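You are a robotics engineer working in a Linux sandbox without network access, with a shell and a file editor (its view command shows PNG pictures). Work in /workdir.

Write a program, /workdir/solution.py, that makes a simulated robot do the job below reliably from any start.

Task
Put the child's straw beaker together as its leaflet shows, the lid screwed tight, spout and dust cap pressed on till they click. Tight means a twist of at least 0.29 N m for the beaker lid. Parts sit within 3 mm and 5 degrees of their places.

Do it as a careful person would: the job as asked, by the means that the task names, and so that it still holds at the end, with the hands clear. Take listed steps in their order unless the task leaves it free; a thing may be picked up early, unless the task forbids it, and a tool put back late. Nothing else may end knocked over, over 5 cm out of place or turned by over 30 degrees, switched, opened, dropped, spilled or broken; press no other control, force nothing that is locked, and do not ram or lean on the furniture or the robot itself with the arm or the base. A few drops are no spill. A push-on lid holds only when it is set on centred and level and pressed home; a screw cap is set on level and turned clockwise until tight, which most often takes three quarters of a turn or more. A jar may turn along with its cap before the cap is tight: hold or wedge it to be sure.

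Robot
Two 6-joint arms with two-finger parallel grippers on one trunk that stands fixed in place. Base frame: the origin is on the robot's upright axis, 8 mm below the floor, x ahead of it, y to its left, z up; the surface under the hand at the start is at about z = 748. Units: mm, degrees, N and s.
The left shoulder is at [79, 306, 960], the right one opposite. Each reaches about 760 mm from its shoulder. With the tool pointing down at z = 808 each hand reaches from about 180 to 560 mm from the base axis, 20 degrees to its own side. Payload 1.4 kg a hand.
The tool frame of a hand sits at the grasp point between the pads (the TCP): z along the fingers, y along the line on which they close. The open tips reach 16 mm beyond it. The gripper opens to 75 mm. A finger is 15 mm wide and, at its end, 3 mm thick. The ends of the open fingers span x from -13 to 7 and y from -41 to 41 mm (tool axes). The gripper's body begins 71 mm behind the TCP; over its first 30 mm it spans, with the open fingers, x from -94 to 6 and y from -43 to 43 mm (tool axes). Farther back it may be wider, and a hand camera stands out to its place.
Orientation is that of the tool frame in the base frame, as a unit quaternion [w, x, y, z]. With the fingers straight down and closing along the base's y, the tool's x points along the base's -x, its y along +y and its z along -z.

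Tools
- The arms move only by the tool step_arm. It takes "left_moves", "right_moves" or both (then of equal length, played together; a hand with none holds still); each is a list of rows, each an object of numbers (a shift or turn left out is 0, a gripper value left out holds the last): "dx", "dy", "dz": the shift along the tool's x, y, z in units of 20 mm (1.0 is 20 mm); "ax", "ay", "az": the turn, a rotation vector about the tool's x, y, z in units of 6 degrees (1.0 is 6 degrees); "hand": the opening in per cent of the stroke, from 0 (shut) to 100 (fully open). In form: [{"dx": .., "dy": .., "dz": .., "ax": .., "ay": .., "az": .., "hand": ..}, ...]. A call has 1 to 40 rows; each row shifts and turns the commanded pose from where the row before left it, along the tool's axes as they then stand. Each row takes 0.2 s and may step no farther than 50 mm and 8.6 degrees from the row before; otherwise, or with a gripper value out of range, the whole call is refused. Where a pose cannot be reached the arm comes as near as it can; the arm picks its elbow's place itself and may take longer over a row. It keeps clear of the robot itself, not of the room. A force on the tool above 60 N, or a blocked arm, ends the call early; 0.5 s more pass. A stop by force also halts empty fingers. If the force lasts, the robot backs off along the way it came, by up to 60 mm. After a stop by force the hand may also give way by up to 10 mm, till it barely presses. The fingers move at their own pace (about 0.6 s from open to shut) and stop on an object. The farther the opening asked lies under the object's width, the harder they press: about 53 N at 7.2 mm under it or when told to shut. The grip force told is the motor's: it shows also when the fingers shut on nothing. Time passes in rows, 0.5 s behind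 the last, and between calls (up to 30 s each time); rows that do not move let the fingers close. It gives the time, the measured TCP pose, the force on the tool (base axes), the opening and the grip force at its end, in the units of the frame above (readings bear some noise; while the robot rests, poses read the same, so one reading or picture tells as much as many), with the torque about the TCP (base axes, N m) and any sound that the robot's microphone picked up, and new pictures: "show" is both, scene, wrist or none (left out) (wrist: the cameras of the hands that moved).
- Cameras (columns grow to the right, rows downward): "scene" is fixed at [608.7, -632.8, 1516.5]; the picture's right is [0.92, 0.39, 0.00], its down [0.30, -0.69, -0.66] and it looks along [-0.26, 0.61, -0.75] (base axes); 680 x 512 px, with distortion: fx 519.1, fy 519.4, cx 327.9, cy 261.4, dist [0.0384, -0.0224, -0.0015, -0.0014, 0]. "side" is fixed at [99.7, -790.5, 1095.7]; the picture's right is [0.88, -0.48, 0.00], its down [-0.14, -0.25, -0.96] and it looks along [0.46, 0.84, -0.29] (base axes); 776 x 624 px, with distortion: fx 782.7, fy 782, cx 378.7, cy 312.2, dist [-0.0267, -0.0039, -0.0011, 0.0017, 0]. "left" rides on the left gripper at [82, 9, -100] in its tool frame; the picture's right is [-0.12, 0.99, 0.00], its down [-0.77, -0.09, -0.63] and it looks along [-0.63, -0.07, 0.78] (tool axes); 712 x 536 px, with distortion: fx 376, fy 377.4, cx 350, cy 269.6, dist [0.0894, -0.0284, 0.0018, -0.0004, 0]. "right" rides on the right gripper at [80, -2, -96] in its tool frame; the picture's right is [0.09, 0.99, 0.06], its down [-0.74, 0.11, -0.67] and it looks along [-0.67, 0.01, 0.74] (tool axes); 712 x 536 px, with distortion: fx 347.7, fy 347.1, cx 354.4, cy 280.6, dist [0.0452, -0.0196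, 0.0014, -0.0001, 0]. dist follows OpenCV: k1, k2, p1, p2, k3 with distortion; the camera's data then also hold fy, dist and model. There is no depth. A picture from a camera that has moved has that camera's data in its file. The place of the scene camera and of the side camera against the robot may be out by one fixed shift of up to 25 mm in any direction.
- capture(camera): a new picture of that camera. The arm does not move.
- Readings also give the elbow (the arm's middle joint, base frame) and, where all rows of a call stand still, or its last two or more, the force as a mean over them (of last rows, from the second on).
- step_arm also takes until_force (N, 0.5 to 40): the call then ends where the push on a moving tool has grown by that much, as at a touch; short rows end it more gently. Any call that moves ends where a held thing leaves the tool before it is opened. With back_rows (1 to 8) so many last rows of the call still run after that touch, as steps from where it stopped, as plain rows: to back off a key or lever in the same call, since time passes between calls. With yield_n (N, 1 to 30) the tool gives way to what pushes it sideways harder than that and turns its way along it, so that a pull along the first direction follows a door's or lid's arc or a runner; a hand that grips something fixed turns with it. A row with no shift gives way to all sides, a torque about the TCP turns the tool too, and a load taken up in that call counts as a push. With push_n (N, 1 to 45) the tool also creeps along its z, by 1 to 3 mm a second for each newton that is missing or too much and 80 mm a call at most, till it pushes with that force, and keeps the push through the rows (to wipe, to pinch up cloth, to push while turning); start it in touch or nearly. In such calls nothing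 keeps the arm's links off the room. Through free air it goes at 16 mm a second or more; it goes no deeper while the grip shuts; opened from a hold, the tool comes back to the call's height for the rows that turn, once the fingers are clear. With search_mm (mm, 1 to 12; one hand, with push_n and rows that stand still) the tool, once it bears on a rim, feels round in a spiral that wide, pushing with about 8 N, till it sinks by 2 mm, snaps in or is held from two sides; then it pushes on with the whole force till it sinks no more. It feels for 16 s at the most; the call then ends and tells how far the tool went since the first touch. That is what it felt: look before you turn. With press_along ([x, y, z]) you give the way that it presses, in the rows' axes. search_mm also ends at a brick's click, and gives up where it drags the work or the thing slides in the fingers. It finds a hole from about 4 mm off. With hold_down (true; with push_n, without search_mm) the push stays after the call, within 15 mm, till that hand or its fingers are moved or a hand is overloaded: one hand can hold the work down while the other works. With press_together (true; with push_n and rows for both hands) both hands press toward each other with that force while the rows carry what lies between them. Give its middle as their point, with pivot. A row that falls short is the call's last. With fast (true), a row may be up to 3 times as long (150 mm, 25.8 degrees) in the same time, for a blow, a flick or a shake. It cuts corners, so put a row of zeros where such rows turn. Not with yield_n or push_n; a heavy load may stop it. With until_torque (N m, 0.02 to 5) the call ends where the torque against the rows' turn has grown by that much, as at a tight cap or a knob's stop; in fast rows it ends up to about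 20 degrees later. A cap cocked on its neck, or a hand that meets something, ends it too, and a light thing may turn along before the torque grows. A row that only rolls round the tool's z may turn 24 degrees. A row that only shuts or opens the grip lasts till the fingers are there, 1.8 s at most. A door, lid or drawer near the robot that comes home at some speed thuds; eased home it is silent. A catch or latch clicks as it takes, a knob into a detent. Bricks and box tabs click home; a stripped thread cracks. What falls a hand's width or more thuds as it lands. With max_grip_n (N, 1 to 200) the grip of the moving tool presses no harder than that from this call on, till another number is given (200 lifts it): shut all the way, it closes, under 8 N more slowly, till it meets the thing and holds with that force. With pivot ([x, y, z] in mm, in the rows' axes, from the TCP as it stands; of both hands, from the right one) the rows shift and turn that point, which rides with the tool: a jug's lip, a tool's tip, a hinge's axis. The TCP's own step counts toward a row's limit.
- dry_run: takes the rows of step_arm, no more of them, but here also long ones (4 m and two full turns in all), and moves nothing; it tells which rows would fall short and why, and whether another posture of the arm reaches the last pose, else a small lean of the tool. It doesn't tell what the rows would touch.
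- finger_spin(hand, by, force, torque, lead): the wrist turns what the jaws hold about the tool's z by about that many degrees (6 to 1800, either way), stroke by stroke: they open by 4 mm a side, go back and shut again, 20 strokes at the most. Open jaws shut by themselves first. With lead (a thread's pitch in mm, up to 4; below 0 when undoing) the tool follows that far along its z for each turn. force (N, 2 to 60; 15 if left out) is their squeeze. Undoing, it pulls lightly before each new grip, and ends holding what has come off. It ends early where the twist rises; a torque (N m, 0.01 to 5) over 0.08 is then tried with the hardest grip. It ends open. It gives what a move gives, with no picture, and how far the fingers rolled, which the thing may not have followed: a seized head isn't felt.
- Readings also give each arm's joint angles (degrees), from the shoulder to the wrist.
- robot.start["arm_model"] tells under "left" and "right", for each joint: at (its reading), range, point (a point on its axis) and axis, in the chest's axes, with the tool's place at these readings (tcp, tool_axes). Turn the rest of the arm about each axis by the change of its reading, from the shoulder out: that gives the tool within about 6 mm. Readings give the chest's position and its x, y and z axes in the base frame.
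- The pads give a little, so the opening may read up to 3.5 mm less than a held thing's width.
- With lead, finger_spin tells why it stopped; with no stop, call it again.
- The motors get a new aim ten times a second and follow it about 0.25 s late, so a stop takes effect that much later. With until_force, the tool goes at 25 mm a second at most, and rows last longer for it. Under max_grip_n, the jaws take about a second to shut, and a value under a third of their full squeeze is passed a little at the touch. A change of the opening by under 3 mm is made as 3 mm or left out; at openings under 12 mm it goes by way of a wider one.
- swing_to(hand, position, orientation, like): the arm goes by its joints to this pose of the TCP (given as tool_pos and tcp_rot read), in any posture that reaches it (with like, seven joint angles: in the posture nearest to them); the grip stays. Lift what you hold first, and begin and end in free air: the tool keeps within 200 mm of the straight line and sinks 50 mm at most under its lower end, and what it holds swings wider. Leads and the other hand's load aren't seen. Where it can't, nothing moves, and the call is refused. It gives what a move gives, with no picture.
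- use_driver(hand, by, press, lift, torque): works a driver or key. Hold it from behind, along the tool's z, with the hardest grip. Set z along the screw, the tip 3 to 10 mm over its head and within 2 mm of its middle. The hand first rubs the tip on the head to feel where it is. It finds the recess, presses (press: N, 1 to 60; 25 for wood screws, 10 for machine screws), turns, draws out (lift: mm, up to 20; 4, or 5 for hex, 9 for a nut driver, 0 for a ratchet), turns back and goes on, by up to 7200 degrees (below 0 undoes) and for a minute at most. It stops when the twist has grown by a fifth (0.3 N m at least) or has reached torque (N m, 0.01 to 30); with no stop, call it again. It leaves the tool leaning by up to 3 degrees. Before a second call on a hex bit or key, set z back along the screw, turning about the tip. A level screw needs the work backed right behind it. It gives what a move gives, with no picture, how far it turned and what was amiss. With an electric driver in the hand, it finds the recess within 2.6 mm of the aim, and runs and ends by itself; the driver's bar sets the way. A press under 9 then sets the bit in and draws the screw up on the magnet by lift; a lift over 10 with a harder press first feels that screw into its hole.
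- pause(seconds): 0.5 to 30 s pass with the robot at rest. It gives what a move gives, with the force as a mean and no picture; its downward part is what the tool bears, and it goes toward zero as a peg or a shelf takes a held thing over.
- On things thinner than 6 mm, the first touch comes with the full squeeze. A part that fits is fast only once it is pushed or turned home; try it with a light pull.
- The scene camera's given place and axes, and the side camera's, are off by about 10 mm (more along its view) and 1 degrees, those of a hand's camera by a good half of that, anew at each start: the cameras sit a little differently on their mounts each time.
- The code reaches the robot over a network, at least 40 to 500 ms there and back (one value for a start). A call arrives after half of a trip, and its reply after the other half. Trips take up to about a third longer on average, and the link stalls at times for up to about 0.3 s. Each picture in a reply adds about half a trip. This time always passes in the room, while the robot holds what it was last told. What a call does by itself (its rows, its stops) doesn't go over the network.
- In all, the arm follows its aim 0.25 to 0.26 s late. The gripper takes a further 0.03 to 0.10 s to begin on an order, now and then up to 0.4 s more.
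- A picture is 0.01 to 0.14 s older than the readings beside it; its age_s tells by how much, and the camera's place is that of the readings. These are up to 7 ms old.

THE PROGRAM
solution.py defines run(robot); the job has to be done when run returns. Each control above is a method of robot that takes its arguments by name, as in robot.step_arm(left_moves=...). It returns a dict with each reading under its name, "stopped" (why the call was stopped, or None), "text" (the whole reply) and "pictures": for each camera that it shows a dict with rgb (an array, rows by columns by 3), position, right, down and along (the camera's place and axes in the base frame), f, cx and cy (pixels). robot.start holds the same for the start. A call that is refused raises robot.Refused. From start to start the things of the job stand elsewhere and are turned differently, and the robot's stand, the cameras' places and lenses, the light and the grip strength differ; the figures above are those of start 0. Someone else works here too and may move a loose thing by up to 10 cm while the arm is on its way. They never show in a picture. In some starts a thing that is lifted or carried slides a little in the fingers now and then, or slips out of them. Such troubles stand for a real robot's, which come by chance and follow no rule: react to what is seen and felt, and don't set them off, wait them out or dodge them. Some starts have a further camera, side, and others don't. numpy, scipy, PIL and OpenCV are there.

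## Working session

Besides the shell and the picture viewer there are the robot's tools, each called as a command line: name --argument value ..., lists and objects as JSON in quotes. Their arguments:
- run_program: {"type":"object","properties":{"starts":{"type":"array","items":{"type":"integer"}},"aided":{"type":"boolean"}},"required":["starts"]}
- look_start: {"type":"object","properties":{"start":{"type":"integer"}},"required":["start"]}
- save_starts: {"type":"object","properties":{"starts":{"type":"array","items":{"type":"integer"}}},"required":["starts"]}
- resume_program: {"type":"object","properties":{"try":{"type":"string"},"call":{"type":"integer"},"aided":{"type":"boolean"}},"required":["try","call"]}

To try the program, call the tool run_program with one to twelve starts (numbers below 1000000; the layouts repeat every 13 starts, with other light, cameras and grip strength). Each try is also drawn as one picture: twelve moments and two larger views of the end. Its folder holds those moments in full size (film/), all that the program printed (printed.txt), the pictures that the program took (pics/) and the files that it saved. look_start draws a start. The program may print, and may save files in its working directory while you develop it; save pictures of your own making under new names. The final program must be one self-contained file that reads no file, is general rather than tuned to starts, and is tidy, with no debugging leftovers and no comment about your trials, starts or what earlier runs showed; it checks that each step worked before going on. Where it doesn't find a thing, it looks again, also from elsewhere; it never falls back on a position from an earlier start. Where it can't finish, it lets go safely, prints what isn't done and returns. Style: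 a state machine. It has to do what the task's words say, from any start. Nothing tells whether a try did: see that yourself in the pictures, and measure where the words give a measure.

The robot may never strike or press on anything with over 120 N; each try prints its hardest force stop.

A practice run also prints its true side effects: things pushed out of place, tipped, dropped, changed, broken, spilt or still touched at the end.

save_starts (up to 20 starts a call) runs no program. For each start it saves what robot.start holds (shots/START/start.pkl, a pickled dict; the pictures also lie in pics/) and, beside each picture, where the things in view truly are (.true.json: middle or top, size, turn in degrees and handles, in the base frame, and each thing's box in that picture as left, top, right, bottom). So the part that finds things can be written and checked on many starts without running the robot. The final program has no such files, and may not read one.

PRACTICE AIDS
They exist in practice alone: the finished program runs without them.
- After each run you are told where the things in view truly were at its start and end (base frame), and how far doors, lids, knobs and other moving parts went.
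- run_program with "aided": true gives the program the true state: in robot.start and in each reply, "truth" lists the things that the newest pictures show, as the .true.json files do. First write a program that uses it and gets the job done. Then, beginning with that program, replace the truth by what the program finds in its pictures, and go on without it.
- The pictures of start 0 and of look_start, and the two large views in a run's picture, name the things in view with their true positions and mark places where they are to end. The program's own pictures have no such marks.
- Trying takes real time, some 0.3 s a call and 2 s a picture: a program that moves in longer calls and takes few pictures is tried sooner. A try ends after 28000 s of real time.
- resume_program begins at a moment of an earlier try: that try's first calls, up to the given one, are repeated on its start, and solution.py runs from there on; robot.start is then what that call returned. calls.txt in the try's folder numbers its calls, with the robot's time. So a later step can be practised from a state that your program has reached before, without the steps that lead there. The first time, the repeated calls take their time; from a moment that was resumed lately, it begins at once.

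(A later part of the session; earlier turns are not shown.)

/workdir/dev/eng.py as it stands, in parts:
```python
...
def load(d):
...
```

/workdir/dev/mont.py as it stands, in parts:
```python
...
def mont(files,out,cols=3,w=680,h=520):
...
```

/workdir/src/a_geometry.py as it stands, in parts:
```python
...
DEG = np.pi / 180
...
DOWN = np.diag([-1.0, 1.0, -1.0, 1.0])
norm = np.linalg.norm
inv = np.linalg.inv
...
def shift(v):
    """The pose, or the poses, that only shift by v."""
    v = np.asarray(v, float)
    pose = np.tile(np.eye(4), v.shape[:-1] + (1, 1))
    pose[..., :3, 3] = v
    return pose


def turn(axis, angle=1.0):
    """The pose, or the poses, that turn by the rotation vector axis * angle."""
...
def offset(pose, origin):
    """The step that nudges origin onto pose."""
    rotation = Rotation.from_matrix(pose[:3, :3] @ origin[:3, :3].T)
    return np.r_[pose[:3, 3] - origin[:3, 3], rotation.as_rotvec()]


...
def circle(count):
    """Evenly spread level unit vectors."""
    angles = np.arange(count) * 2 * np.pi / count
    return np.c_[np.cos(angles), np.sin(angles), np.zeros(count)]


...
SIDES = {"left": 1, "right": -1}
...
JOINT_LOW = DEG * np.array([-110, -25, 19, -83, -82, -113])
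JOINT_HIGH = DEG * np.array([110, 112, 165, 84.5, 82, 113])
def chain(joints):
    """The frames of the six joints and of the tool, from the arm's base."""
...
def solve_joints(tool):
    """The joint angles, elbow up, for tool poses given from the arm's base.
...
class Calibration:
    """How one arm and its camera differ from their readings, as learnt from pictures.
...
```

View /workdir/v/m1.png

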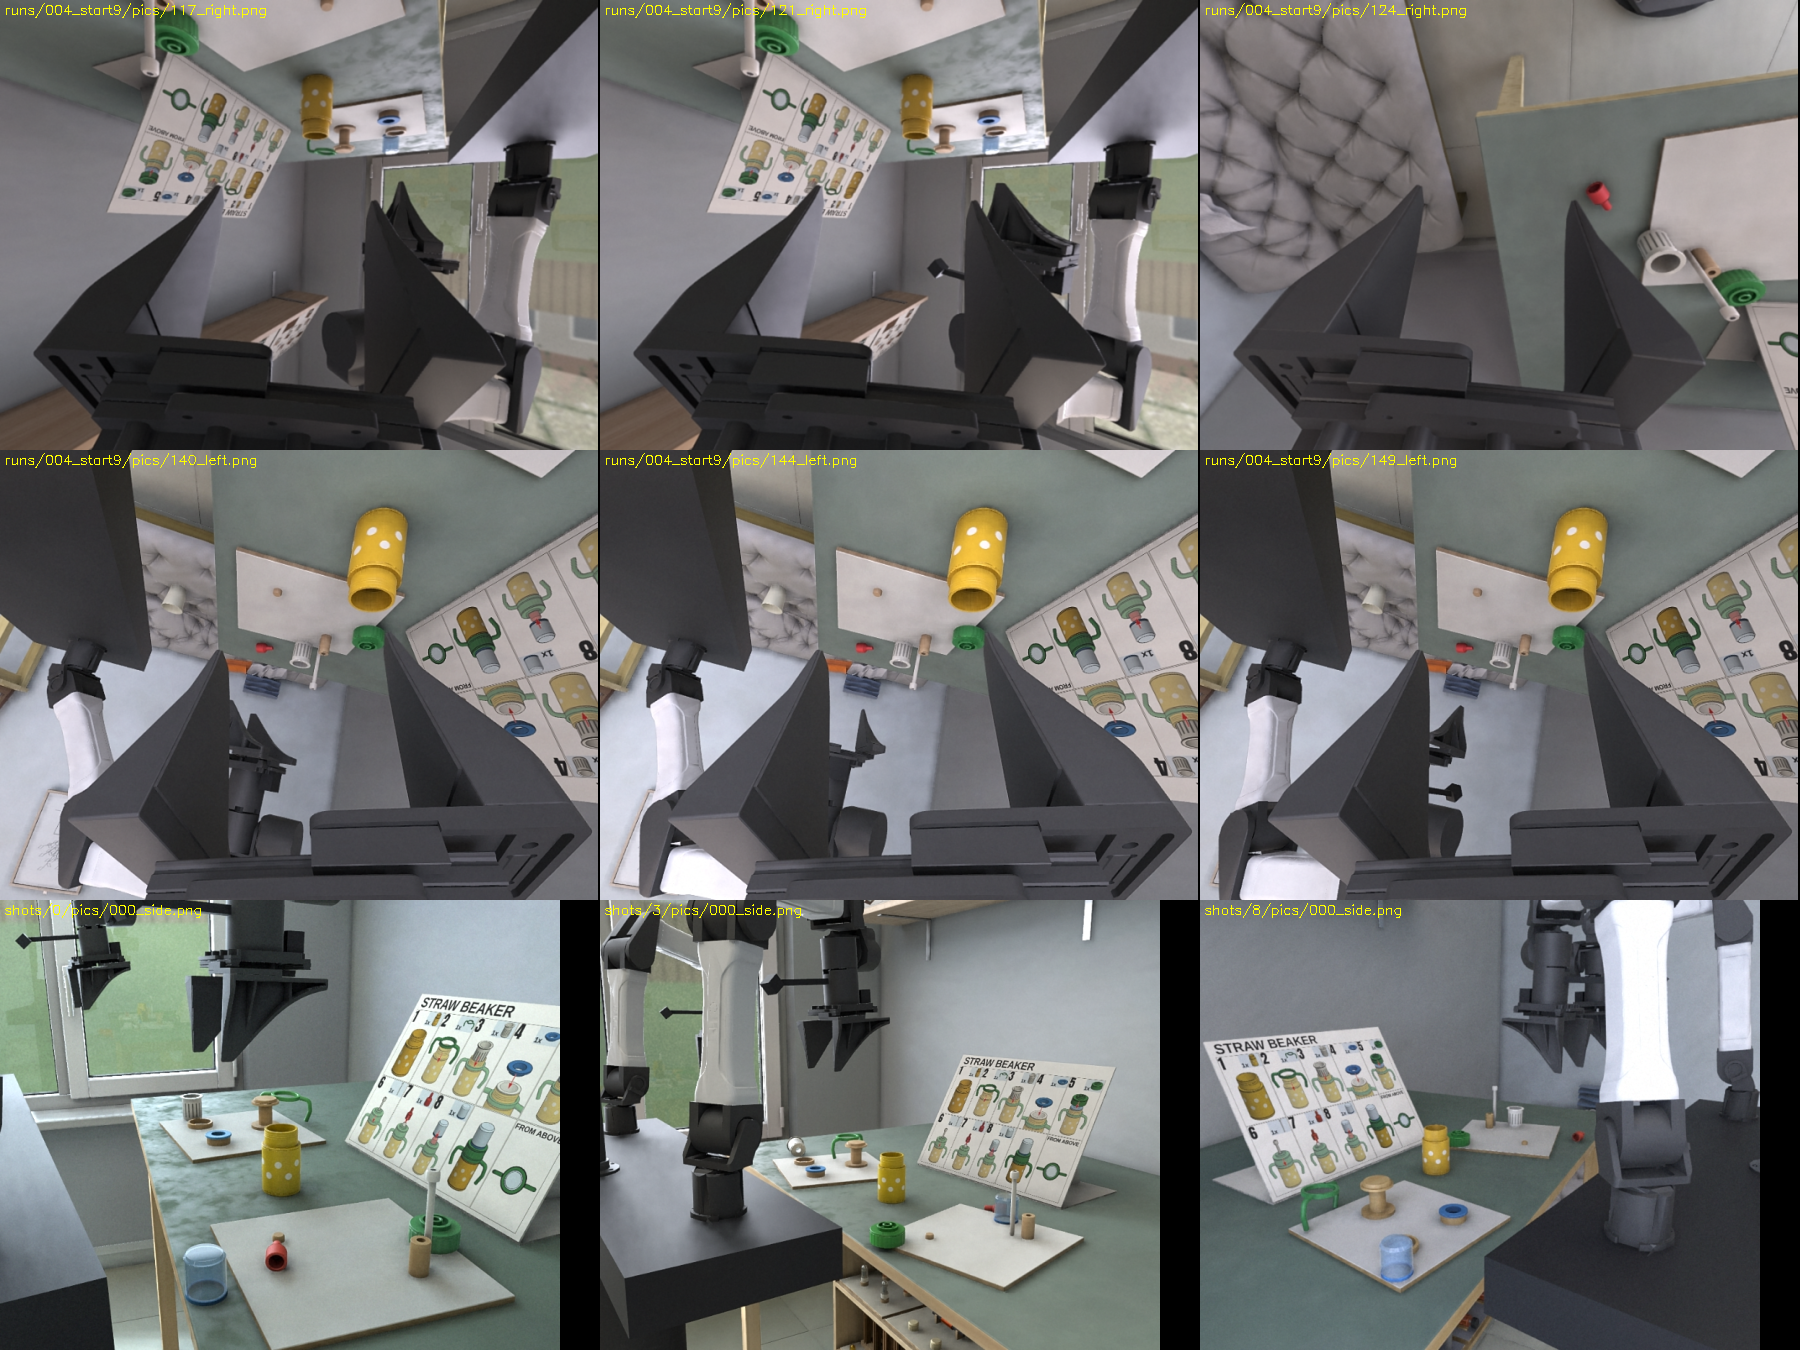

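```bash
cd /workdir && cat > src/d_arm.py <<'E'
# ------------------------------------------------------------------------------------------------
# Arms
# ------------------------------------------------------------------------------------------------

STROKE = 75.0


class Arm:
    """One arm: its readings, the aim that its motors have, and the calls that move it.

    Each joint trails its aim by its friction, so the aim is led on by as much.
    """

    FRICTION = DEG * np.array([.3, .7, .75, .55, .45, .45])

    def __init__(self, robot, name):
        self.robot, self.name, self.side = robot, name, SIDES[name]
        tool = self.read_pose(robot.start)
        bracket = inv(tool) @ camera_pose(robot.start["pictures"][name])
        self.calibration = Calibration(self.side, bracket)
        self.read(robot.start)
        self.aim = self.joints
        self.sense = np.zeros(6)

    def read_pose(self, reply):
        rotation = Rotation.from_quat(np.roll(reply[self.name + "_tcp_rot"], -1))
        return shift(reply[self.name + "_tool_pos"]) @ turn(rotation.as_rotvec())

    def read(self, reply):
        self.joints = solve_joints(inv(self.calibration.root) @ self.read_pose(reply))
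        self.opening = reply[self.name + "_width"]
        self.force = np.array(reply.get(self.name + "_mean force", reply[self.name + "_ft_force"]))

    def send(self, aims, **options):
        poses = chain(np.vstack([self.aim, aims]))[:, 6]
        steps = [offset(step, np.eye(4)) / np.repeat([20, 6 * DEG], 3)
                 for step in inv(poses[:-1]) @ poses[1:]]
        rows = [dict(zip(("dx", "dy", "dz", "ax", "ay", "az"), step.round(5).tolist())) for step in steps]
        for first in range(0, len(rows), 40):
            reply = self.robot.step_arm(**{self.name + "_moves": rows[first:first + 40]}, **options)
        self.aim = aims[-1]
        self.read(reply)
        return reply

    def follow(self, path, **options):
        lead, aims = self.aim - self.joints, []
        for joints, step in zip(path, np.diff(np.vstack([self.joints, path]), axis=0)):
            lead = np.clip(lead + 15 * step, np.minimum(lead, -self.FRICTION), np.maximum(lead, self.FRICTION))
            self.sense = np.clip(self.sense + step / (0.15 * DEG), -1, 1)
            aims.append(joints + lead)
        return self.send(aims, **options)

    def go(self, joints, **options):
        count = int(np.abs(joints - self.joints).sum() / (5 * DEG)) + 1
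        return self.follow(np.linspace(self.joints, joints, count + 1)[1:], **options)

E
cat > dev/e3.py <<'E'
import pickle
def camera_pose(picture):
    axes = Rotation.from_matrix(np.c_[picture["right"], picture["down"], picture["along"]])
    return shift(picture["position"]) @ turn(axes.as_rotvec())
LOOKOUTS=[(290,400,1000,0,-10,0,100),(270,230,1000,0,-15,0,0),(330,150,1020,-35,5,0,0),(420,170,980,-10,10,25,100),(450,300,1000,0,15,0,0),(420,420,990,-60,0,-15,0),(380,200,1000,50,0,10,50),(330,330,1050,0,10,0,0)]
def run(robot):
    arms={n:Arm(robot,n) for n in SIDES}
    L=[];F=[]
    for n,a in arms.items():
        for x,y,z,az,ti,sw,op in LOOKOUTS:
            T=shift([x,y*a.side,z])@turn(Z,az*a.side*DEG)@turn(Y,-ti*DEG)@turn(X,-sw*a.side*DEG)@DOWN
            q=np.clip(a.calibration.joints(T),JOINT_LOW,JOINT_HIGH)
            robot.step_arm(**{n+'_moves':[dict(hand=op)]})
            r=a.go(q)
            if any('reach' in k for k in r): print(n,x,y,[ (k,r[k]) for k in r if 'reach' in k])
            F.append((n,'go',q,a.aim,a.joints,a.force))
            r=a.send([a.aim],show='wrist')
            F.append((n,'rest',q,a.aim,a.joints,a.force))
            L.append((n,r,a.sense,a.aim))
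    fixed={c:robot.capture(camera=c) for c in robot.start['pictures'] if c in('scene','side')}
    rng=np.random.default_rng(0)
    for n,a in arms.items():
        T0=shift([430,250*a.side,920])@turn(Y,-10*DEG)@DOWN
        a.go(a.calibration.joints(T0))
        for k in range(6):
            q=a.calibration.joints(shift(rng.normal(0,2,3))@T0)
            for it in range(4):
                a.follow([q]);F.append((n,it,q,a.aim,a.joints,a.force))
    pickle.dump((robot.start,L,fixed,F),open('survey.pkl','wb'))
E
cat src/a_geometry.py src/d_arm.py dev/e3.py > solution.py && python3 - <<'E'
from solution import *
np.set_printoptions(precision=1,suppress=True,linewidth=150)
st=pickle.load(open('shots/0/start.pkl','rb'))
class R: start=st
for n in SIDES:
    a=Arm(R,n);print(a.joints/DEG,st[n+'_joint angles'],(a.calibration.root@chain(a.joints)[6])[:3,3],a.calibration.bracket[:3,3])
for x,y,z,az,ti,sw,op in LOOKOUTS:
    T=shift([x,y*a.side,z])@turn(Z,az*a.side*DEG)@turn(Y,-ti*DEG)@turn(X,-sw*a.side*DEG)@DOWN
    q=a.calibration.joints(T);print(q/DEG,norm(offset(a.calibration.tool(q),T)))
E
```

```text
[18.4  6.6 93.4 79.6  0.6 18.1] [-18.5, 6.7, 0.0, 93.3, 79.7, 90.6, -18.2] [303.5 397.4 998.6] [  82.6    8.9 -100.5]
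[ 3.9  5.  95.2 79.3  0.5  3.8] [4.0, 5.0, 0.0, 95.2, 79.3, 89.5, 3.8] [ 312.1 -278.1  998.1] [ 81.5  -2.1 -95. ]
[-18.3  12.5  88.2  88.6  -3.2 -18. ] 0.017133848697312614
[13.3 10.7 92.3 91.4  3.4 12.9] 0.013051922476293512
[29.6 13.7 78.9 82.   0.5 -5.4] 0.026574006996194877
[ 9.3 24.2 77.  68.5 25.2 -0.8] 0.029272335217487934
[ 0.  22.1 72.  70.2  0.   0. ] 0.03398134928089831
[ -9.9  12.7  89.3  63.2  -5.2 -70.6] 0.029636199004888984
[ 8.3  9.9 89.5 71.5  5.3 58.7] 0.02628503128413323
[-6.   2.2 85.  82.5  1.  -5.9] 0.0241587075923312
```

run_program --starts '[0,14,2,3,4,5,6,7,8,9,11,12]'

```text
start 0: the program ran to its end; ended at 182 s after 100 calls; force stops 0; side effects: none; picture: runs/005_start0/film.png
truly, at the start (base frame, mm): straw beaker body middle [475.0, -127.0, 796.0], turned 126.0 degrees; handle ring middle [657.0, 189.0, 780.0], turned -46.0 degrees; fruit strainer middle [485.0, 274.0, 781.0], turned -95.0 degrees; sealing ring middle [471.0, 101.0, 769.0], turned 69.0 degrees; straw middle [499.0, -405.0, 812.0], turned -123.0 degrees; beaker lid middle [545.0, -368.0, 772.0], turned 174.0 degrees; spout middle [363.0, -318.0, 768.0], turned -29.0 degrees; dust cap middle [276.0, -328.0, 772.0], turned 77.0 degrees; straw board middle [436.0, -343.0, 772.0], turned -100.0 degrees; drying board middle [534.0, 155.0, 782.0], turned -95.0 degrees
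truly, at the end (base frame, mm): straw beaker body middle [475.0, -127.0, 796.0], turned 126.0 degrees; handle ring middle [657.0, 189.0, 780.0], turned -46.0 degrees; fruit strainer middle [485.0, 274.0, 781.0], turned -95.0 degrees; sealing ring middle [471.0, 101.0, 769.0], turned 69.0 degrees; straw middle [499.0, -405.0, 812.0], turned -123.0 degrees; beaker lid middle [545.0, -368.0, 772.0], turned 174.0 degrees; spout middle [363.0, -318.0, 768.0], turned -29.0 degrees; dust cap middle [276.0, -328.0, 772.0], turned 77.0 degrees; straw board middle [436.0, -343.0, 772.0], turned -100.0 degrees; drying board middle [534.0, 155.0, 782.0], turned -95.0 degrees; beaker leaflet middle [754.0, -214.0, 881.0], turned -96.0 degrees

start 14: the program ran to its end; ended at 163 s after 100 calls; force stops 0; side effects: none; picture: runs/005_start14/film.png
truly, at the start (base frame, mm): straw beaker body middle [533.0, 94.0, 784.0], turned 95.0 degrees; handle ring middle [554.0, 323.0, 758.0], turned 165.0 degrees; fruit strainer middle [449.0, 391.0, 768.0], turned 0.0 degrees; sealing ring middle [390.0, 238.0, 755.0], turned 120.0 degrees; straw middle [575.0, -229.0, 801.0], turned 88.0 degrees; beaker lid middle [478.0, -265.0, 757.0], turned 87.0 degrees; spout middle [436.0, -444.0, 745.0], turned -76.0 degrees; dust cap middle [390.0, -270.0, 767.0], turned 41.0 degrees; drying board middle [451.0, 303.0, 768.0], turned -88.0 degrees; straw board middle [482.0, -197.0, 758.0], turned -80.0 degrees
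truly, at the end (base frame, mm): straw beaker body middle [533.0, 94.0, 784.0], turned 95.0 degrees; handle ring middle [554.0, 323.0, 758.0], turned 165.0 degrees; fruit strainer middle [449.0, 391.0, 768.0], turned 0.0 degrees; sealing ring middle [390.0, 238.0, 755.0], turned 120.0 degrees; straw middle [575.0, -229.0, 801.0], turned 88.0 degrees; beaker lid middle [478.0, -265.0, 757.0], turned 87.0 degrees; spout middle [436.0, -444.0, 745.0], turned -76.0 degrees; dust cap middle [390.0, -270.0, 767.0], turned 41.0 degrees; drying board middle [451.0, 303.0, 768.0], turned -88.0 degrees; straw board middle [482.0, -197.0, 758.0], turned -80.0 degrees; beaker leaflet middle [780.0, 19.0, 865.0], turned -88.0 degrees

start 2: the program ran to its end; ended at 146 s after 100 calls; force stops 0; side effects: none; picture: runs/005_start2/film.png
truly, at the start (base frame, mm): straw beaker body middle [494.0, -74.0, 786.0], turned 86.0 degrees; handle ring middle [589.0, 242.0, 770.0], turned -52.0 degrees; fruit strainer middle [434.0, 163.0, 771.0], turned 42.0 degrees; sealing ring middle [490.0, 72.0, 759.0], turned -101.0 degrees; straw middle [550.0, -395.0, 802.0], turned 61.0 degrees; beaker lid middle [360.0, -434.0, 758.0], turned -118.0 degrees; spout middle [579.0, -295.0, 758.0], turned -112.0 degrees; dust cap middle [375.0, -326.0, 770.0], turned -55.0 degrees; drying board middle [545.0, 133.0, 772.0], turned -87.0 degrees; straw board middle [500.0, -352.0, 762.0], turned -77.0 degrees
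truly, at the end (base frame, mm): straw beaker body middle [494.0, -74.0, 786.0], turned 86.0 degrees; handle ring middle [589.0, 242.0, 770.0], turned -52.0 degrees; fruit strainer middle [434.0, 163.0, 771.0], turned 42.0 degrees; sealing ring middle [490.0, 72.0, 759.0], turned -101.0 degrees; straw middle [550.0, -395.0, 802.0], turned 61.0 degrees; beaker lid middle [360.0, -434.0, 758.0], turned -118.0 degrees; spout middle [579.0, -295.0, 758.0], turned -112.0 degrees; dust cap middle [375.0, -326.0, 770.0], turned -55.0 degrees; straw board middle [500.0, -352.0, 762.0], turned -77.0 degrees; drying board middle [545.0, 133.0, 772.0], turned -87.0 degrees; beaker leaflet middle [787.0, -17.0, 871.0], turned -97.0 degrees

start 3: the program ran to its end; ended at 167 s after 100 calls; force stops 0; side effects: none; picture: runs/005_start3/film.png
truly, at the start (base frame, mm): straw beaker body middle [489.0, -75.0, 781.0], turned -26.0 degrees; handle ring middle [586.0, 256.0, 769.0], turned -165.0 degrees; fruit strainer middle [498.0, 370.0, 755.0], turned 146.0 degrees; sealing ring middle [433.0, 144.0, 755.0], turned -70.0 degrees; straw middle [534.0, -358.0, 797.0], turned -160.0 degrees; beaker lid middle [346.0, -265.0, 757.0], turned 71.0 degrees; spout middle [600.0, -254.0, 746.0], turned -141.0 degrees; dust cap middle [578.0, -302.0, 766.0], turned -96.0 degrees; straw board middle [481.0, -335.0, 758.0], turned -77.0 degrees; drying board middle [503.0, 185.0, 767.0], turned -104.0 degrees
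truly, at the end (base frame, mm): straw beaker body middle [489.0, -75.0, 781.0], turned -26.0 degrees; handle ring middle [586.0, 256.0, 769.0], turned -165.0 degrees; fruit strainer middle [498.0, 370.0, 755.0], turned 146.0 degrees; sealing ring middle [433.0, 144.0, 755.0], turned -70.0 degrees; straw middle [534.0, -358.0, 797.0], turned -160.0 degrees; beaker lid middle [346.0, -265.0, 757.0], turned 71.0 degrees; spout middle [600.0, -254.0, 746.0], turned -141.0 degrees; dust cap middle [578.0, -302.0, 766.0], turned -96.0 degrees; drying board middle [503.0, 185.0, 767.0], turned -104.0 degrees; straw board middle [481.0, -335.0, 758.0], turned -77.0 degrees; beaker leaflet middle [808.0, -90.0, 867.0], turned -87.0 degrees

start 4: the program ran to its end; ended at 173 s after 100 calls; force stops 0; side effects: none; picture: runs/005_start4/film.png
truly, at the start (base frame, mm): straw beaker body middle [520.0, -122.0, 787.0], turned 117.0 degrees; handle ring middle [718.0, 142.0, 775.0], turned -97.0 degrees; fruit strainer middle [644.0, 196.0, 773.0], turned 91.0 degrees; sealing ring middle [535.0, 86.0, 761.0], turned 52.0 degrees; straw middle [476.0, -437.0, 802.0], turned 78.0 degrees; beaker lid middle [561.0, -372.0, 764.0], turned 90.0 degrees; spout middle [487.0, -355.0, 759.0], turned 130.0 degrees; dust cap middle [358.0, -314.0, 772.0], turned -15.0 degrees; straw board middle [460.0, -371.0, 764.0], turned -114.0 degrees
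truly, at the end (base frame, mm): straw beaker body middle [520.0, -122.0, 787.0], turned 117.0 degrees; handle ring middle [718.0, 142.0, 775.0], turned -97.0 degrees; fruit strainer middle [644.0, 196.0, 773.0], turned 91.0 degrees; sealing ring middle [535.0, 86.0, 761.0], turned 52.0 degrees; straw middle [476.0, -437.0, 802.0], turned 78.0 degrees; beaker lid middle [561.0, -372.0, 764.0], turned 90.0 degrees; spout middle [487.0, -355.0, 759.0], turned 130.0 degrees; dust cap middle [358.0, -314.0, 772.0], turned -15.0 degrees; straw board middle [460.0, -371.0, 764.0], turned -114.0 degrees; drying board middle [602.0, 128.0, 773.0], turned -103.0 degrees; beaker leaflet middle [824.0, -163.0, 874.0], turned -114.0 degrees

start 5: the program ran to its end; ended at 172 s after 100 calls; force stops 0; side effects: none; picture: runs/005_start5/film.png
truly, at the start (base frame, mm): straw beaker body middle [507.0, 28.0, 793.0], turned 53.0 degrees; handle ring middle [611.0, 294.0, 767.0], turned -7.0 degrees; fruit strainer middle [398.0, 316.0, 776.0], turned -15.0 degrees; sealing ring middle [475.0, 143.0, 763.0], turned -30.0 degrees; straw middle [627.0, -317.0, 810.0], turned 20.0 degrees; beaker lid middle [443.0, -158.0, 766.0], turned 115.0 degrees; spout middle [585.0, -391.0, 762.0], turned 15.0 degrees; dust cap middle [458.0, -364.0, 775.0], turned 61.0 degrees; drying board middle [528.0, 215.0, 777.0], turned -81.0 degrees
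truly, at the end (base frame, mm): straw beaker body middle [507.0, 28.0, 793.0], turned 53.0 degrees; handle ring middle [611.0, 294.0, 767.0], turned -7.0 degrees; fruit strainer middle [398.0, 316.0, 776.0], turned -15.0 degrees; sealing ring middle [475.0, 143.0, 763.0], turned -30.0 degrees; straw middle [627.0, -317.0, 810.0], turned 20.0 degrees; beaker lid middle [443.0, -158.0, 766.0], turned 115.0 degrees; spout middle [585.0, -391.0, 762.0], turned 15.0 degrees; dust cap middle [458.0, -364.0, 775.0], turned 61.0 degrees; drying board middle [528.0, 215.0, 777.0], turned -81.0 degrees; straw board middle [549.0, -277.0, 766.0], turned -85.0 degrees; beaker leaflet middle [820.0, -44.0, 874.0], turned -92.0 degrees

start 6: the program ran to its end; ended at 162 s after 100 calls; force stops 0; side effects: none; picture: runs/005_start6/film.png
truly, at the start (base frame, mm): straw beaker body middle [497.0, -83.0, 784.0], turned -50.0 degrees; handle ring middle [392.0, 235.0, 768.0], turned -15.0 degrees; fruit strainer middle [423.0, 300.0, 769.0], turned 25.0 degrees; sealing ring middle [412.0, 143.0, 756.0], turned 128.0 degrees; straw middle [491.0, -385.0, 801.0], turned 165.0 degrees; beaker lid middle [466.0, -285.0, 759.0], turned -108.0 degrees; spout middle [531.0, -350.0, 755.0], turned 165.0 degrees; dust cap middle [352.0, -369.0, 768.0], turned 134.0 degrees; drying board middle [486.0, 184.0, 769.0], turned -106.0 degrees; straw board middle [450.0, -334.0, 759.0], turned -95.0 degrees
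truly, at the end (base frame, mm): straw beaker body middle [497.0, -83.0, 784.0], turned -50.0 degrees; handle ring middle [392.0, 235.0, 768.0], turned -15.0 degrees; fruit strainer middle [423.0, 300.0, 769.0], turned 25.0 degrees; sealing ring middle [412.0, 143.0, 756.0], turned 128.0 degrees; straw middle [491.0, -385.0, 801.0], turned 165.0 degrees; beaker lid middle [466.0, -285.0, 759.0], turned -108.0 degrees; spout middle [531.0, -350.0, 755.0], turned 165.0 degrees; dust cap middle [352.0, -369.0, 768.0], turned 134.0 degrees; drying board middle [486.0, 184.0, 769.0], turned -106.0 degrees; straw board middle [450.0, -334.0, 759.0], turned -95.0 degrees; beaker leaflet middle [745.0, -171.0, 868.0], turned -102.0 degrees

start 7: the program ran to its end; ended at 162 s after 100 calls; force stops 0; side effects: none; picture: runs/005_start7/film.png
truly, at the start (base frame, mm): straw beaker body middle [471.0, 115.0, 791.0], turned -128.0 degrees; handle ring middle [525.0, 363.0, 767.0], turned -177.0 degrees; fruit strainer middle [446.0, 455.0, 776.0], turned 40.0 degrees; sealing ring middle [376.0, 287.0, 764.0], turned -136.0 degrees; straw middle [565.0, -189.0, 807.0], turned 160.0 degrees; beaker lid middle [591.0, -44.0, 767.0], turned -160.0 degrees; spout middle [516.0, -143.0, 763.0], turned -50.0 degrees; dust cap middle [491.0, -251.0, 775.0], turned 176.0 degrees; drying board middle [439.0, 342.0, 777.0], turned -94.0 degrees; straw board middle [489.0, -135.0, 767.0], turned -90.0 degrees
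truly, at the end (base frame, mm): straw beaker body middle [471.0, 115.0, 791.0], turned -128.0 degrees; handle ring middle [525.0, 363.0, 767.0], turned -177.0 degrees; fruit strainer middle [446.0, 455.0, 776.0], turned 40.0 degrees; sealing ring middle [376.0, 287.0, 764.0], turned -136.0 degrees; straw middle [565.0, -189.0, 807.0], turned 160.0 degrees; beaker lid middle [591.0, -44.0, 767.0], turned -160.0 degrees; spout middle [516.0, -143.0, 763.0], turned -50.0 degrees; dust cap middle [491.0, -251.0, 775.0], turned 176.0 degrees; drying board middle [439.0, 342.0, 777.0], turned -94.0 degrees; straw board middle [489.0, -135.0, 767.0], turned -90.0 degrees; beaker leaflet middle [783.0, 101.0, 876.0], turned -79.0 degrees

start 8: the program ran to its end; ended at 189 s after 100 calls; force stops 0; side effects: none; picture: runs/005_start8/film.png
truly, at the start (base frame, mm): straw beaker body middle [533.0, 87.0, 794.0], turned -176.0 degrees; handle ring middle [530.0, 361.0, 779.0], turned -63.0 degrees; fruit strainer middle [573.0, -272.0, 780.0], turned 45.0 degrees; sealing ring middle [362.0, 240.0, 768.0], turned 39.0 degrees; straw middle [614.0, -236.0, 810.0], turned -80.0 degrees; beaker lid middle [595.0, -60.0, 771.0], turned 102.0 degrees; spout middle [393.0, -283.0, 760.0], turned -177.0 degrees; dust cap middle [325.0, 396.0, 779.0], turned -174.0 degrees; straw board middle [542.0, -182.0, 771.0], turned -68.0 degrees; drying board middle [418.0, 295.0, 780.0], turned -91.0 degrees
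truly, at the end (base frame, mm): straw beaker body middle [533.0, 87.0, 794.0], turned -176.0 degrees; handle ring middle [530.0, 361.0, 779.0], turned -63.0 degrees; fruit strainer middle [573.0, -272.0, 780.0], turned 45.0 degrees; sealing ring middle [362.0, 240.0, 768.0], turned 39.0 degrees; straw middle [614.0, -236.0, 810.0], turned -80.0 degrees; beaker lid middle [595.0, -60.0, 771.0], turned 102.0 degrees; spout middle [393.0, -283.0, 760.0], turned -177.0 degrees; dust cap middle [325.0, 396.0, 779.0], turned -174.0 degrees; drying board middle [418.0, 295.0, 780.0], turned -91.0 degrees; straw board middle [542.0, -182.0, 771.0], turned -68.0 degrees; beaker leaflet middle [755.0, 172.0, 881.0], turned -86.0 degrees

start 9: the program ran to its end; ended at 149 s after 100 calls; force stops 0; side effects: none; picture: runs/005_start9/film.png
truly, at the start (base frame, mm): straw beaker body middle [430.0, 206.0, 788.0], turned -175.0 degrees; handle ring middle [477.0, 503.0, 770.0], turned 8.0 degrees; fruit strainer middle [501.0, -161.0, 771.0], turned 136.0 degrees; sealing ring middle [299.0, 380.0, 758.0], turned -100.0 degrees; straw middle [518.0, -103.0, 805.0], turned -140.0 degrees; beaker lid middle [576.0, -7.0, 761.0], turned -134.0 degrees; spout middle [432.0, -257.0, 749.0], turned 132.0 degrees; dust cap middle [294.0, 552.0, 770.0], turned -104.0 degrees; drying board middle [353.0, 451.0, 772.0], turned -82.0 degrees; straw board middle [444.0, -39.0, 761.0], turned -76.0 degrees
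truly, at the end (base frame, mm): straw beaker body middle [430.0, 206.0, 788.0], turned -175.0 degrees; handle ring middle [477.0, 503.0, 770.0], turned 8.0 degrees; fruit strainer middle [501.0, -161.0, 771.0], turned 136.0 degrees; sealing ring middle [299.0, 380.0, 758.0], turned -100.0 degrees; straw middle [518.0, -103.0, 805.0], turned -140.0 degrees; beaker lid middle [576.0, -7.0, 761.0], turned -134.0 degrees; spout middle [432.0, -257.0, 749.0], turned 132.0 degrees; dust cap middle [294.0, 552.0, 770.0], turned -104.0 degrees; beaker leaflet middle [695.0, 261.0, 869.0], turned -83.0 degrees; straw board middle [444.0, -39.0, 761.0], turned -76.0 degrees; drying board middle [353.0, 451.0, 772.0], turned -82.0 degrees

start 11: the program ran to its end; ended at 141 s after 100 calls; force stops 0; side effects: none; picture: runs/005_start11/film.png
truly, at the start (base frame, mm): straw beaker body middle [468.0, -88.0, 780.0], turned 2.0 degrees; handle ring middle [555.0, 246.0, 764.0], turned 142.0 degrees; fruit strainer middle [394.0, 143.0, 765.0], turned 78.0 degrees; sealing ring middle [439.0, 81.0, 753.0], turned -150.0 degrees; straw middle [515.0, -437.0, 796.0], turned -108.0 degrees; beaker lid middle [388.0, -464.0, 756.0], turned -158.0 degrees; spout middle [563.0, -388.0, 752.0], turned -127.0 degrees; dust cap middle [326.0, -226.0, 756.0], turned -117.0 degrees; straw board middle [482.0, -353.0, 756.0], turned -99.0 degrees; drying board middle [500.0, 136.0, 765.0], turned -93.0 degrees
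truly, at the end (base frame, mm): straw beaker body middle [468.0, -88.0, 780.0], turned 2.0 degrees; handle ring middle [555.0, 246.0, 764.0], turned 142.0 degrees; fruit strainer middle [394.0, 143.0, 765.0], turned 78.0 degrees; sealing ring middle [439.0, 81.0, 753.0], turned -150.0 degrees; straw middle [515.0, -437.0, 796.0], turned -108.0 degrees; beaker lid middle [388.0, -464.0, 756.0], turned -158.0 degrees; spout middle [563.0, -388.0, 752.0], turned -127.0 degrees; dust cap middle [326.0, -226.0, 756.0], turned -117.0 degrees; straw board middle [482.0, -353.0, 756.0], turned -99.0 degrees; drying board middle [500.0, 136.0, 765.0], turned -93.0 degrees; beaker leaflet middle [779.0, -160.0, 865.0], turned -96.0 degrees

start 12: the program ran to its end; ended at 152 s after 100 calls; force stops 0; side effects: none; picture: runs/005_start12/film.png
truly, at the start (base frame, mm): straw beaker body middle [498.0, -88.0, 782.0], turned 66.0 degrees; handle ring middle [660.0, 177.0, 766.0], turned -5.0 degrees; fruit strainer middle [509.0, 274.0, 767.0], turned -104.0 degrees; sealing ring middle [462.0, 118.0, 755.0], turned -13.0 degrees; straw middle [525.0, -378.0, 797.0], turned -25.0 degrees; beaker lid middle [375.0, -370.0, 757.0], turned -168.0 degrees; spout middle [422.0, -321.0, 754.0], turned -21.0 degrees; dust cap middle [458.0, -485.0, 758.0], turned 0.0 degrees; straw board middle [493.0, -318.0, 758.0], turned -111.0 degrees; drying board middle [529.0, 162.0, 767.0], turned -101.0 degrees
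truly, at the end (base frame, mm): straw beaker body middle [498.0, -88.0, 782.0], turned 66.0 degrees; handle ring middle [660.0, 177.0, 766.0], turned -5.0 degrees; fruit strainer middle [509.0, 274.0, 767.0], turned -104.0 degrees; sealing ring middle [462.0, 118.0, 755.0], turned -13.0 degrees; straw middle [525.0, -378.0, 797.0], turned -25.0 degrees; beaker lid middle [375.0, -370.0, 757.0], turned -168.0 degrees; spout middle [422.0, -321.0, 754.0], turned -21.0 degrees; dust cap middle [458.0, -485.0, 758.0], turned 0.0 degrees; straw board middle [493.0, -318.0, 758.0], turned -111.0 degrees; drying board middle [529.0, 162.0, 767.0], turned -101.0 degrees; beaker leaflet middle [808.0, -79.0, 867.0], turned -103.0 degrees
```

```bash
cd /workdir && export OMP_NUM_THREADS=1 && python3 - <<'E'
from solution import *
np.set_printoptions(precision=2,suppress=True,linewidth=170)
E={k:[] for k in('go','rest',0,1,2,3)}
for s in [0,14,2,3,4,5,6,7,8,9,11,12]:
    st,L,fx,F=pickle.load(open(f'runs/005_start{s}/survey.pkl','rb'))
    for n,k,q,aim,j,f in F:
        E[k].append(np.r_[norm(offset(chain(j)[6],chain(q)[6])[:2]),abs(offset(chain(j)[6],chain(q)[6])[2]),np.abs(j-q)/DEG])
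    if s==3:
        for n,k,q,aim,j,f in F[:16]+F[32:48]: print(n,k,'lead',(aim-j)/DEG,'err',(j-q)/DEG,offset(chain(j)[6],chain(q)[6])[:3],f)
for k,v in E.items(): print(k,np.median(v,0),np.percentile(v,95,axis=0))
E
```

```text
left go lead [-0.37  0.96 -0.87  0.68  0.54 -0.64] err [ 0.07 -0.26  0.12 -0.13 -0.09  0.19] [-0.14  0.16  0.54] [-2.8 -0.7 -1.2]
left rest lead [-0.37  0.96 -0.87  0.68  0.54 -0.64] err [ 0.07 -0.26  0.12 -0.13 -0.09  0.19] [-0.14  0.16  0.54] [-2.04 -0.24 -0.9 ]
left go lead [-0.26 -0.32 -0.16  0.28 -0.58  0.  ] err [-0.11 -0.38  0.91  0.41  0.13 -0.65] [-5.39  0.68 -0.79] [ 2.8 -0.3  1.1]
left rest lead [-0.14 -0.33 -0.17  0.3  -0.57  0.  ] err [-0.22 -0.37  0.92  0.38  0.12 -0.65] [-5.49  0.18 -0.89] [ 1.72 -0.12  0.51]
left go lead [-0.22  0.6  -0.74 -0.18  0.39  0.58] err [-0.08  0.1  -0.01 -0.37  0.06 -0.13] [ 1.31 -1.16 -0.59] [-3.   3.  -2.2]
left rest lead [-0.11  0.54 -0.64 -0.11  0.38  0.19] err [-0.19  0.16 -0.11 -0.44  0.07  0.26] [ 1.81 -1.76 -0.49] [-1.02  1.21 -0.85]
left go lead [ 0.4   0.75 -0.67 -0.58 -0.85 -0.52] err [-0.1  -0.05 -0.08  0.03  0.4   0.07] [0.21 0.44 0.14] [-2.  -1.1 -1.1]
left rest lead [ 0.4   0.75 -0.65 -0.6  -0.85 -0.52] err [-0.1  -0.05 -0.1   0.05  0.4   0.07] [0.21 0.44 0.24] [-2.34 -0.01 -0.99]
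left go lead [ 0.26 -0.18 -1.24  0.61  0.44 -0.31] err [ 0.14 -0.52  0.49 -0.06  0.01 -0.21] [-1.87  0.8   1.1 ] [-0.7 -1.4 -1.6]
left rest lead [ 0.27 -0.18 -1.21  0.58  0.44 -0.29] err [ 0.12 -0.52  0.46 -0.03  0.01 -0.22] [-1.87  0.7   1.2 ] [-0.63 -0.54 -1.06]
left go lead [ 0.48 -0.1  -0.17 -0.25  0.23  0.7 ] err [-0.18 -0.6   0.92 -0.3   0.22 -0.25] [-2.67 -1.07 -0.67] [3.4 0.1 0.8]
left rest lead [ 0.48 -0.1  -0.2  -0.23  0.23  0.7 ] err [-0.18 -0.6   0.95 -0.32  0.22 -0.25] [-2.67 -1.07 -0.77] [ 1.67 -0.31  0.84]
left go lead [-0.3  -0.53 -0.67  0.68 -0.43 -0.52] err [ 0.   -0.17 -0.08 -0.13 -0.02  0.07] [ 0.67 -0.11  1.36] [ 1.4 -0.3 -0.3]
left rest lead [-0.29 -0.53 -0.67  0.7  -0.43 -0.46] err [-0.01 -0.17 -0.08 -0.15 -0.02  0.01] [ 0.77 -0.21  1.36] [ 0.57  0.29 -0.65]
left go lead [ 0.21 -0.86 -0.46  0.46  0.4   0.24] err [ 0.09  0.16 -0.29  0.23  0.05  0.21] [0.07 0.77 0.53] [-0.3  0.2 -1.3]
left rest lead [ 0.21 -0.86 -0.46  0.46  0.4   0.24] err [ 0.09  0.16 -0.29  0.23  0.05  0.21] [0.07 0.77 0.53] [ 0.24 -0.24 -1.16]
left 0 lead [-0.38  0.59 -0.75  0.08 -0.35 -0.19] err [-0.02  0.24  0.    0.47 -0.1  -0.26] [-2.2  -0.38 -1.46] [-3.8  0.  -1.4]
left 1 lead [-0.26 -0.93 -0.42 -0.57  0.43 -0.03] err [ 0.24  0.23 -0.34  0.02  0.02  0.48] [1.6  1.82 0.04] [-0.1  0.4 -0.9]
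left 2 lead [-0.29 -0.88  0.94 -0.49  0.07 -0.34] err [-0.01 -0.05 -0.19 -0.09  0.02 -0.11] [ 1.3  -0.28  1.14] [ 2.  -0.4 -0.1]
left 3 lead [-0.2  -0.14  0.95  0.16 -0.21  0.37] err [ 0.08  0.   -0.01  0.39  0.02  0.08] [-1.5   0.82  0.04] [ 1.7 -0.4  2.3]
left 0 lead [-0.3   0.26  0.97 -0.76 -0.09 -0.33] err [-0.    0.06 -0.02  0.21 -0.06 -0.12] [-0.86 -0.17 -0.3 ] [-0.3 -0.8  0.6]
left 1 lead [-0.26 -0.62  0.85 -0.82  0.3   0.19] err [ 0.01 -0.02  0.12  0.06  0.15  0.26] [-0.76  0.83 -0.4 ] [2.7 0.3 0.1]
left 2 lead [-0.26 -0.33  0.04 -0.46 -0.33 -0.53] err [-0.04  0.01 -0.79 -0.36 -0.12  0.08] [ 5.24 -1.27  3.5 ] [ 0.  -1.3  0.1]
left 3 lead [ 0.05 -0.47  1.09  0.2   0.28 -0.45] err [ 0.25  0.05 -0.34  0.35  0.17 -0.08] [0.44 2.03 1.2 ] [ 0.4  0.1 -0.3]
left 0 lead [ 0.29  0.21  0.95 -0.75 -0.3   0.34] err [ 0.01  0.49  0.14  0.2  -0.15  0.11] [-1.88 -0.04 -3.61] [-0.8 -0.6 -0.2]
left 1 lead [ 0.3  -0.97 -0.2  -0.63  0.06 -0.29] err [-0.21  0.27 -0.55 -0.11  0.39 -0.16] [ 2.92 -0.74  0.69] [ 1.2  0.  -0.6]
left 2 lead [ 0.3  -0.89  0.81  0.27 -0.36  0.1 ] err [ 0.01 -0.09 -0.06  0.28 -0.09  0.35] [-0.88  0.16  0.79] [ 3.5 -0.6  0.8]
left 3 lead [ 0.16  0.27  0.98 -0.75  0.16 -0.4 ] err [ 0.04  0.15 -0.17  0.2   0.29 -0.05] [ 0.02  1.06 -0.21] [-1.2 -1.5  0.9]
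left 0 lead [-0.52 -1.14  0.61 -0.3  -0.36 -0.32] err [ 0.22  0.44  0.37 -0.45 -0.09 -0.13] [-0.03  1.11 -4.32] [3.7 0.1 1.2]
left 1 lead [-0.11 -1.03 -0.55  0.29  0.2   0.49] err [-0.42 -0.11 -0.2   0.26  0.25 -0.04] [-0.33 -1.99  1.58] [ 1.5  0.8 -1.3]
left 2 lead [ 0.43  0.6   1.03 -0.76 -0.41  0.38] err [-0.13  0.09 -0.28  0.21 -0.04  0.11] [ 0.27 -0.89  0.68] [ 0.6 -0.4  1.3]
left 3 lead [ 0.29 -0.63  0.58 -0.29  0.14 -0.25] err [ 0.14 -0.07  0.45 -0.47 -0.02 -0.2 ] [-0.03  0.71 -1.52] [ 2.  -1.4  1.2]
go [1.14 0.8  0.08 0.16 0.27 0.22 0.11 0.14] [3.43 2.62 0.25 0.46 0.77 0.52 0.33 0.32]
rest [1.15 0.88 0.08 0.16 0.26 0.25 0.12 0.14] [3.53 2.74 0.27 0.46 0.76 0.53 0.32 0.35]
0 [1.45 1.28 0.1  0.14 0.25 0.24 0.16 0.15] [3.24 3.7  0.26 0.48 0.73 0.65 0.39 0.44]
1 [1.48 1.1  0.12 0.14 0.27 0.21 0.15 0.16] [3.19 3.3  0.24 0.5  0.69 0.61 0.37 0.42]
2 [1.43 1.07 0.12 0.09 0.24 0.23 0.14 0.17] [3.42 3.52 0.25 0.34 0.77 0.55 0.37 0.39]
3 [1.51 0.92 0.13 0.1  0.21 0.24 0.16 0.16] [3.09 2.89 0.24 0.35 0.68 0.6  0.36 0.38]
```

```bash
cd /workdir && cat > dev/e4.py <<'E'
import pickle
def camera_pose(picture):
    axes = Rotation.from_matrix(np.c_[picture["right"], picture["down"], picture["along"]])
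    return shift(picture["position"]) @ turn(axes.as_rotvec())
def run(robot):
    a=Arm(robot,'left');F=[]
    T0=shift([430,250,920])@turn(Y,-10*DEG)@DOWN
    q0=a.calibration.joints(T0);a.go(q0);a.send([q0])
    def rec(k,r): F.append((k,r['time'],a.aim,a.joints,a.force))
    tri=np.r_[np.arange(0,16),np.arange(16,-16,-1),np.arange(-16,1)]/16
    for j in range(6):
        for t in tri: rec(j,a.send([q0+np.eye(6)[j]*t*(a.FRICTION[j]+.8*DEG)]))
    for t in tri: rec(6,a.send([q0+np.array([1,1,-1,1,1,1])*t*(a.FRICTION+.8*DEG)]))
    rng=np.random.default_rng(0)
    for mode in range(4):
      for k in range(8):
        q=a.calibration.joints(shift(rng.normal(0,2,3))@T0)
        n=np.arange(39)
        amp=[np.linspace(1.6,0,39)*(-1)**n,np.linspace(1.6,0,39)*(-1)**(n//2),np.linspace(2.5,0,39)*(-1)**n,np.linspace(1.6,0,12)*(-1)**n[:12]][mode]
        rec(10+mode,a.send([q+x*a.FRICTION*np.array([1,1,-1,1,1,1]) for x in amp]))
    pickle.dump(F,open('f.pkl','wb'))
E
cat src/a_geometry.py src/d_arm.py dev/e4.py > solution.py
```

```text
(no output)
```

run_program --starts '[3]'

```text
start 3: the program ran to its end; ended at 690 s after 489 calls; force stops 0; side effects: none; picture: runs/006_start3/film.png
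truly, at the start (base frame, mm): straw beaker body middle [489.0, -75.0, 781.0], turned -26.0 degrees; handle ring middle [586.0, 256.0, 769.0], turned -165.0 degrees; fruit strainer middle [498.0, 370.0, 755.0], turned 146.0 degrees; sealing ring middle [433.0, 144.0, 755.0], turned -70.0 degrees; straw middle [534.0, -358.0, 797.0], turned -160.0 degrees; beaker lid middle [346.0, -265.0, 757.0], turned 71.0 degrees; spout middle [600.0, -254.0, 746.0], turned -141.0 degrees; dust cap middle [578.0, -302.0, 766.0], turned -96.0 degrees; straw board middle [481.0, -335.0, 758.0], turned -77.0 degrees; drying board middle [503.0, 185.0, 767.0], turned -104.0 degrees
truly, at the end (base frame, mm): straw beaker body middle [489.0, -75.0, 781.0], turned -26.0 degrees; handle ring middle [586.0, 256.0, 769.0], turned -165.0 degrees; fruit strainer middle [498.0, 370.0, 755.0], turned 146.0 degrees; sealing ring middle [433.0, 144.0, 755.0], turned -70.0 degrees; straw middle [534.0, -358.0, 797.0], turned -160.0 degrees; beaker lid middle [346.0, -265.0, 757.0], turned 71.0 degrees; spout middle [600.0, -254.0, 746.0], turned -141.0 degrees; dust cap middle [578.0, -302.0, 766.0], turned -96.0 degrees; drying board middle [503.0, 185.0, 767.0], turned -104.0 degrees; straw board middle [481.0, -335.0, 758.0], turned -77.0 degrees
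```

```bash
cd /workdir && export OMP_NUM_THREADS=1 && python3 -c "import matplotlib; print(matplotlib.__version__)"; cat > dev/plot.py <<'E'
import cv2,numpy as np
def plot(series,title='',w=480,h=360):
    im=np.full((h,w,3),255,np.uint8);A=np.vstack([np.c_[x,y] for x,y in series]);lo,hi=A.min(0),A.max(0)+1e-9
    for (x,y),c in zip(series,[(200,0,0),(0,0,220),(0,150,0),(0,150,200),(200,0,200),(0,0,0)]*9):
        p=((np.c_[x,y]-lo)/(hi-lo)*[w-20,-(h-50)]+[10,h-10]).astype(np.int32);cv2.polylines(im,[p],False,c,1,cv2.LINE_AA)
        for u in p: cv2.circle(im,tuple(map(int,u)),2,c,-1)
    cv2.putText(im,f'{title} x {lo[0]:.2f}..{hi[0]:.2f} y {lo[1]:.2f}..{hi[1]:.2f}',(5,18),0,.5,(0,0,0),1);return im
E
python3 - <<'E'
from solution import *
import sys;sys.path.insert(0,'dev')
from plot import plot;from mont import mont
np.set_printoptions(precision=2,suppress=True,linewidth=170)
F=pickle.load(open('runs/006_start3/f.pkl','rb'));K=np.array([f[0] for f in F]);A=np.array([f[2] for f in F])/DEG;J=np.array([f[3] for f in F])/DEG
I=[plot([(A[K==k,j]-A[0,j],J[K==k,j]-A[0,j]) for k in(j,6)],f'J{j+1}') for j in range(6)]
mont(I,'v/m1.png',3,480,360)
for m in range(10,14):
    print(m,'mean',(J-A)[K==m].mean(0),'sd',(J-A)[K==m].std(0),np.std([offset(chain(j*DEG)[6],chain(q*DEG)[6])[:3] for j,q in zip(J[K==m],A[K==m])],0))
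print(np.diff([f[1] for f in F])[[5,6,7,-30,-20,-10,-2]])
E
```

```text
10 mean [-0.06 -0.13  0.35 -0.09  0.06  0.03] sd [0.05 0.13 0.22 0.12 0.09 0.13] [0.76 0.33 0.72]
11 mean [-0.06 -0.06  0.31 -0.12  0.07 -0.07] sd [0.06 0.12 0.17 0.11 0.06 0.14] [0.73 0.41 0.62]
12 mean [-0.08  0.    0.03  0.    0.12 -0.15] sd [0.06 0.1  0.08 0.08 0.05 0.1 ] [0.45 0.33 0.48]
13 mean [-0.06 -0.03  0.13 -0.02  0.27 -0.05] sd [0.09 0.24 0.15 0.1  0.06 0.1 ] [0.5  0.59 1.32]
[1.  0.9 1.  8.5 8.6 8.6 3.2]Traceback (most recent call last):
  File "<string>", line 1, in <module>
    import matplotlib; print(matplotlib.__version__)
    ^^^^^^^^^^^^^^^^^
ModuleNotFoundError: No module named 'matplotlib'
```

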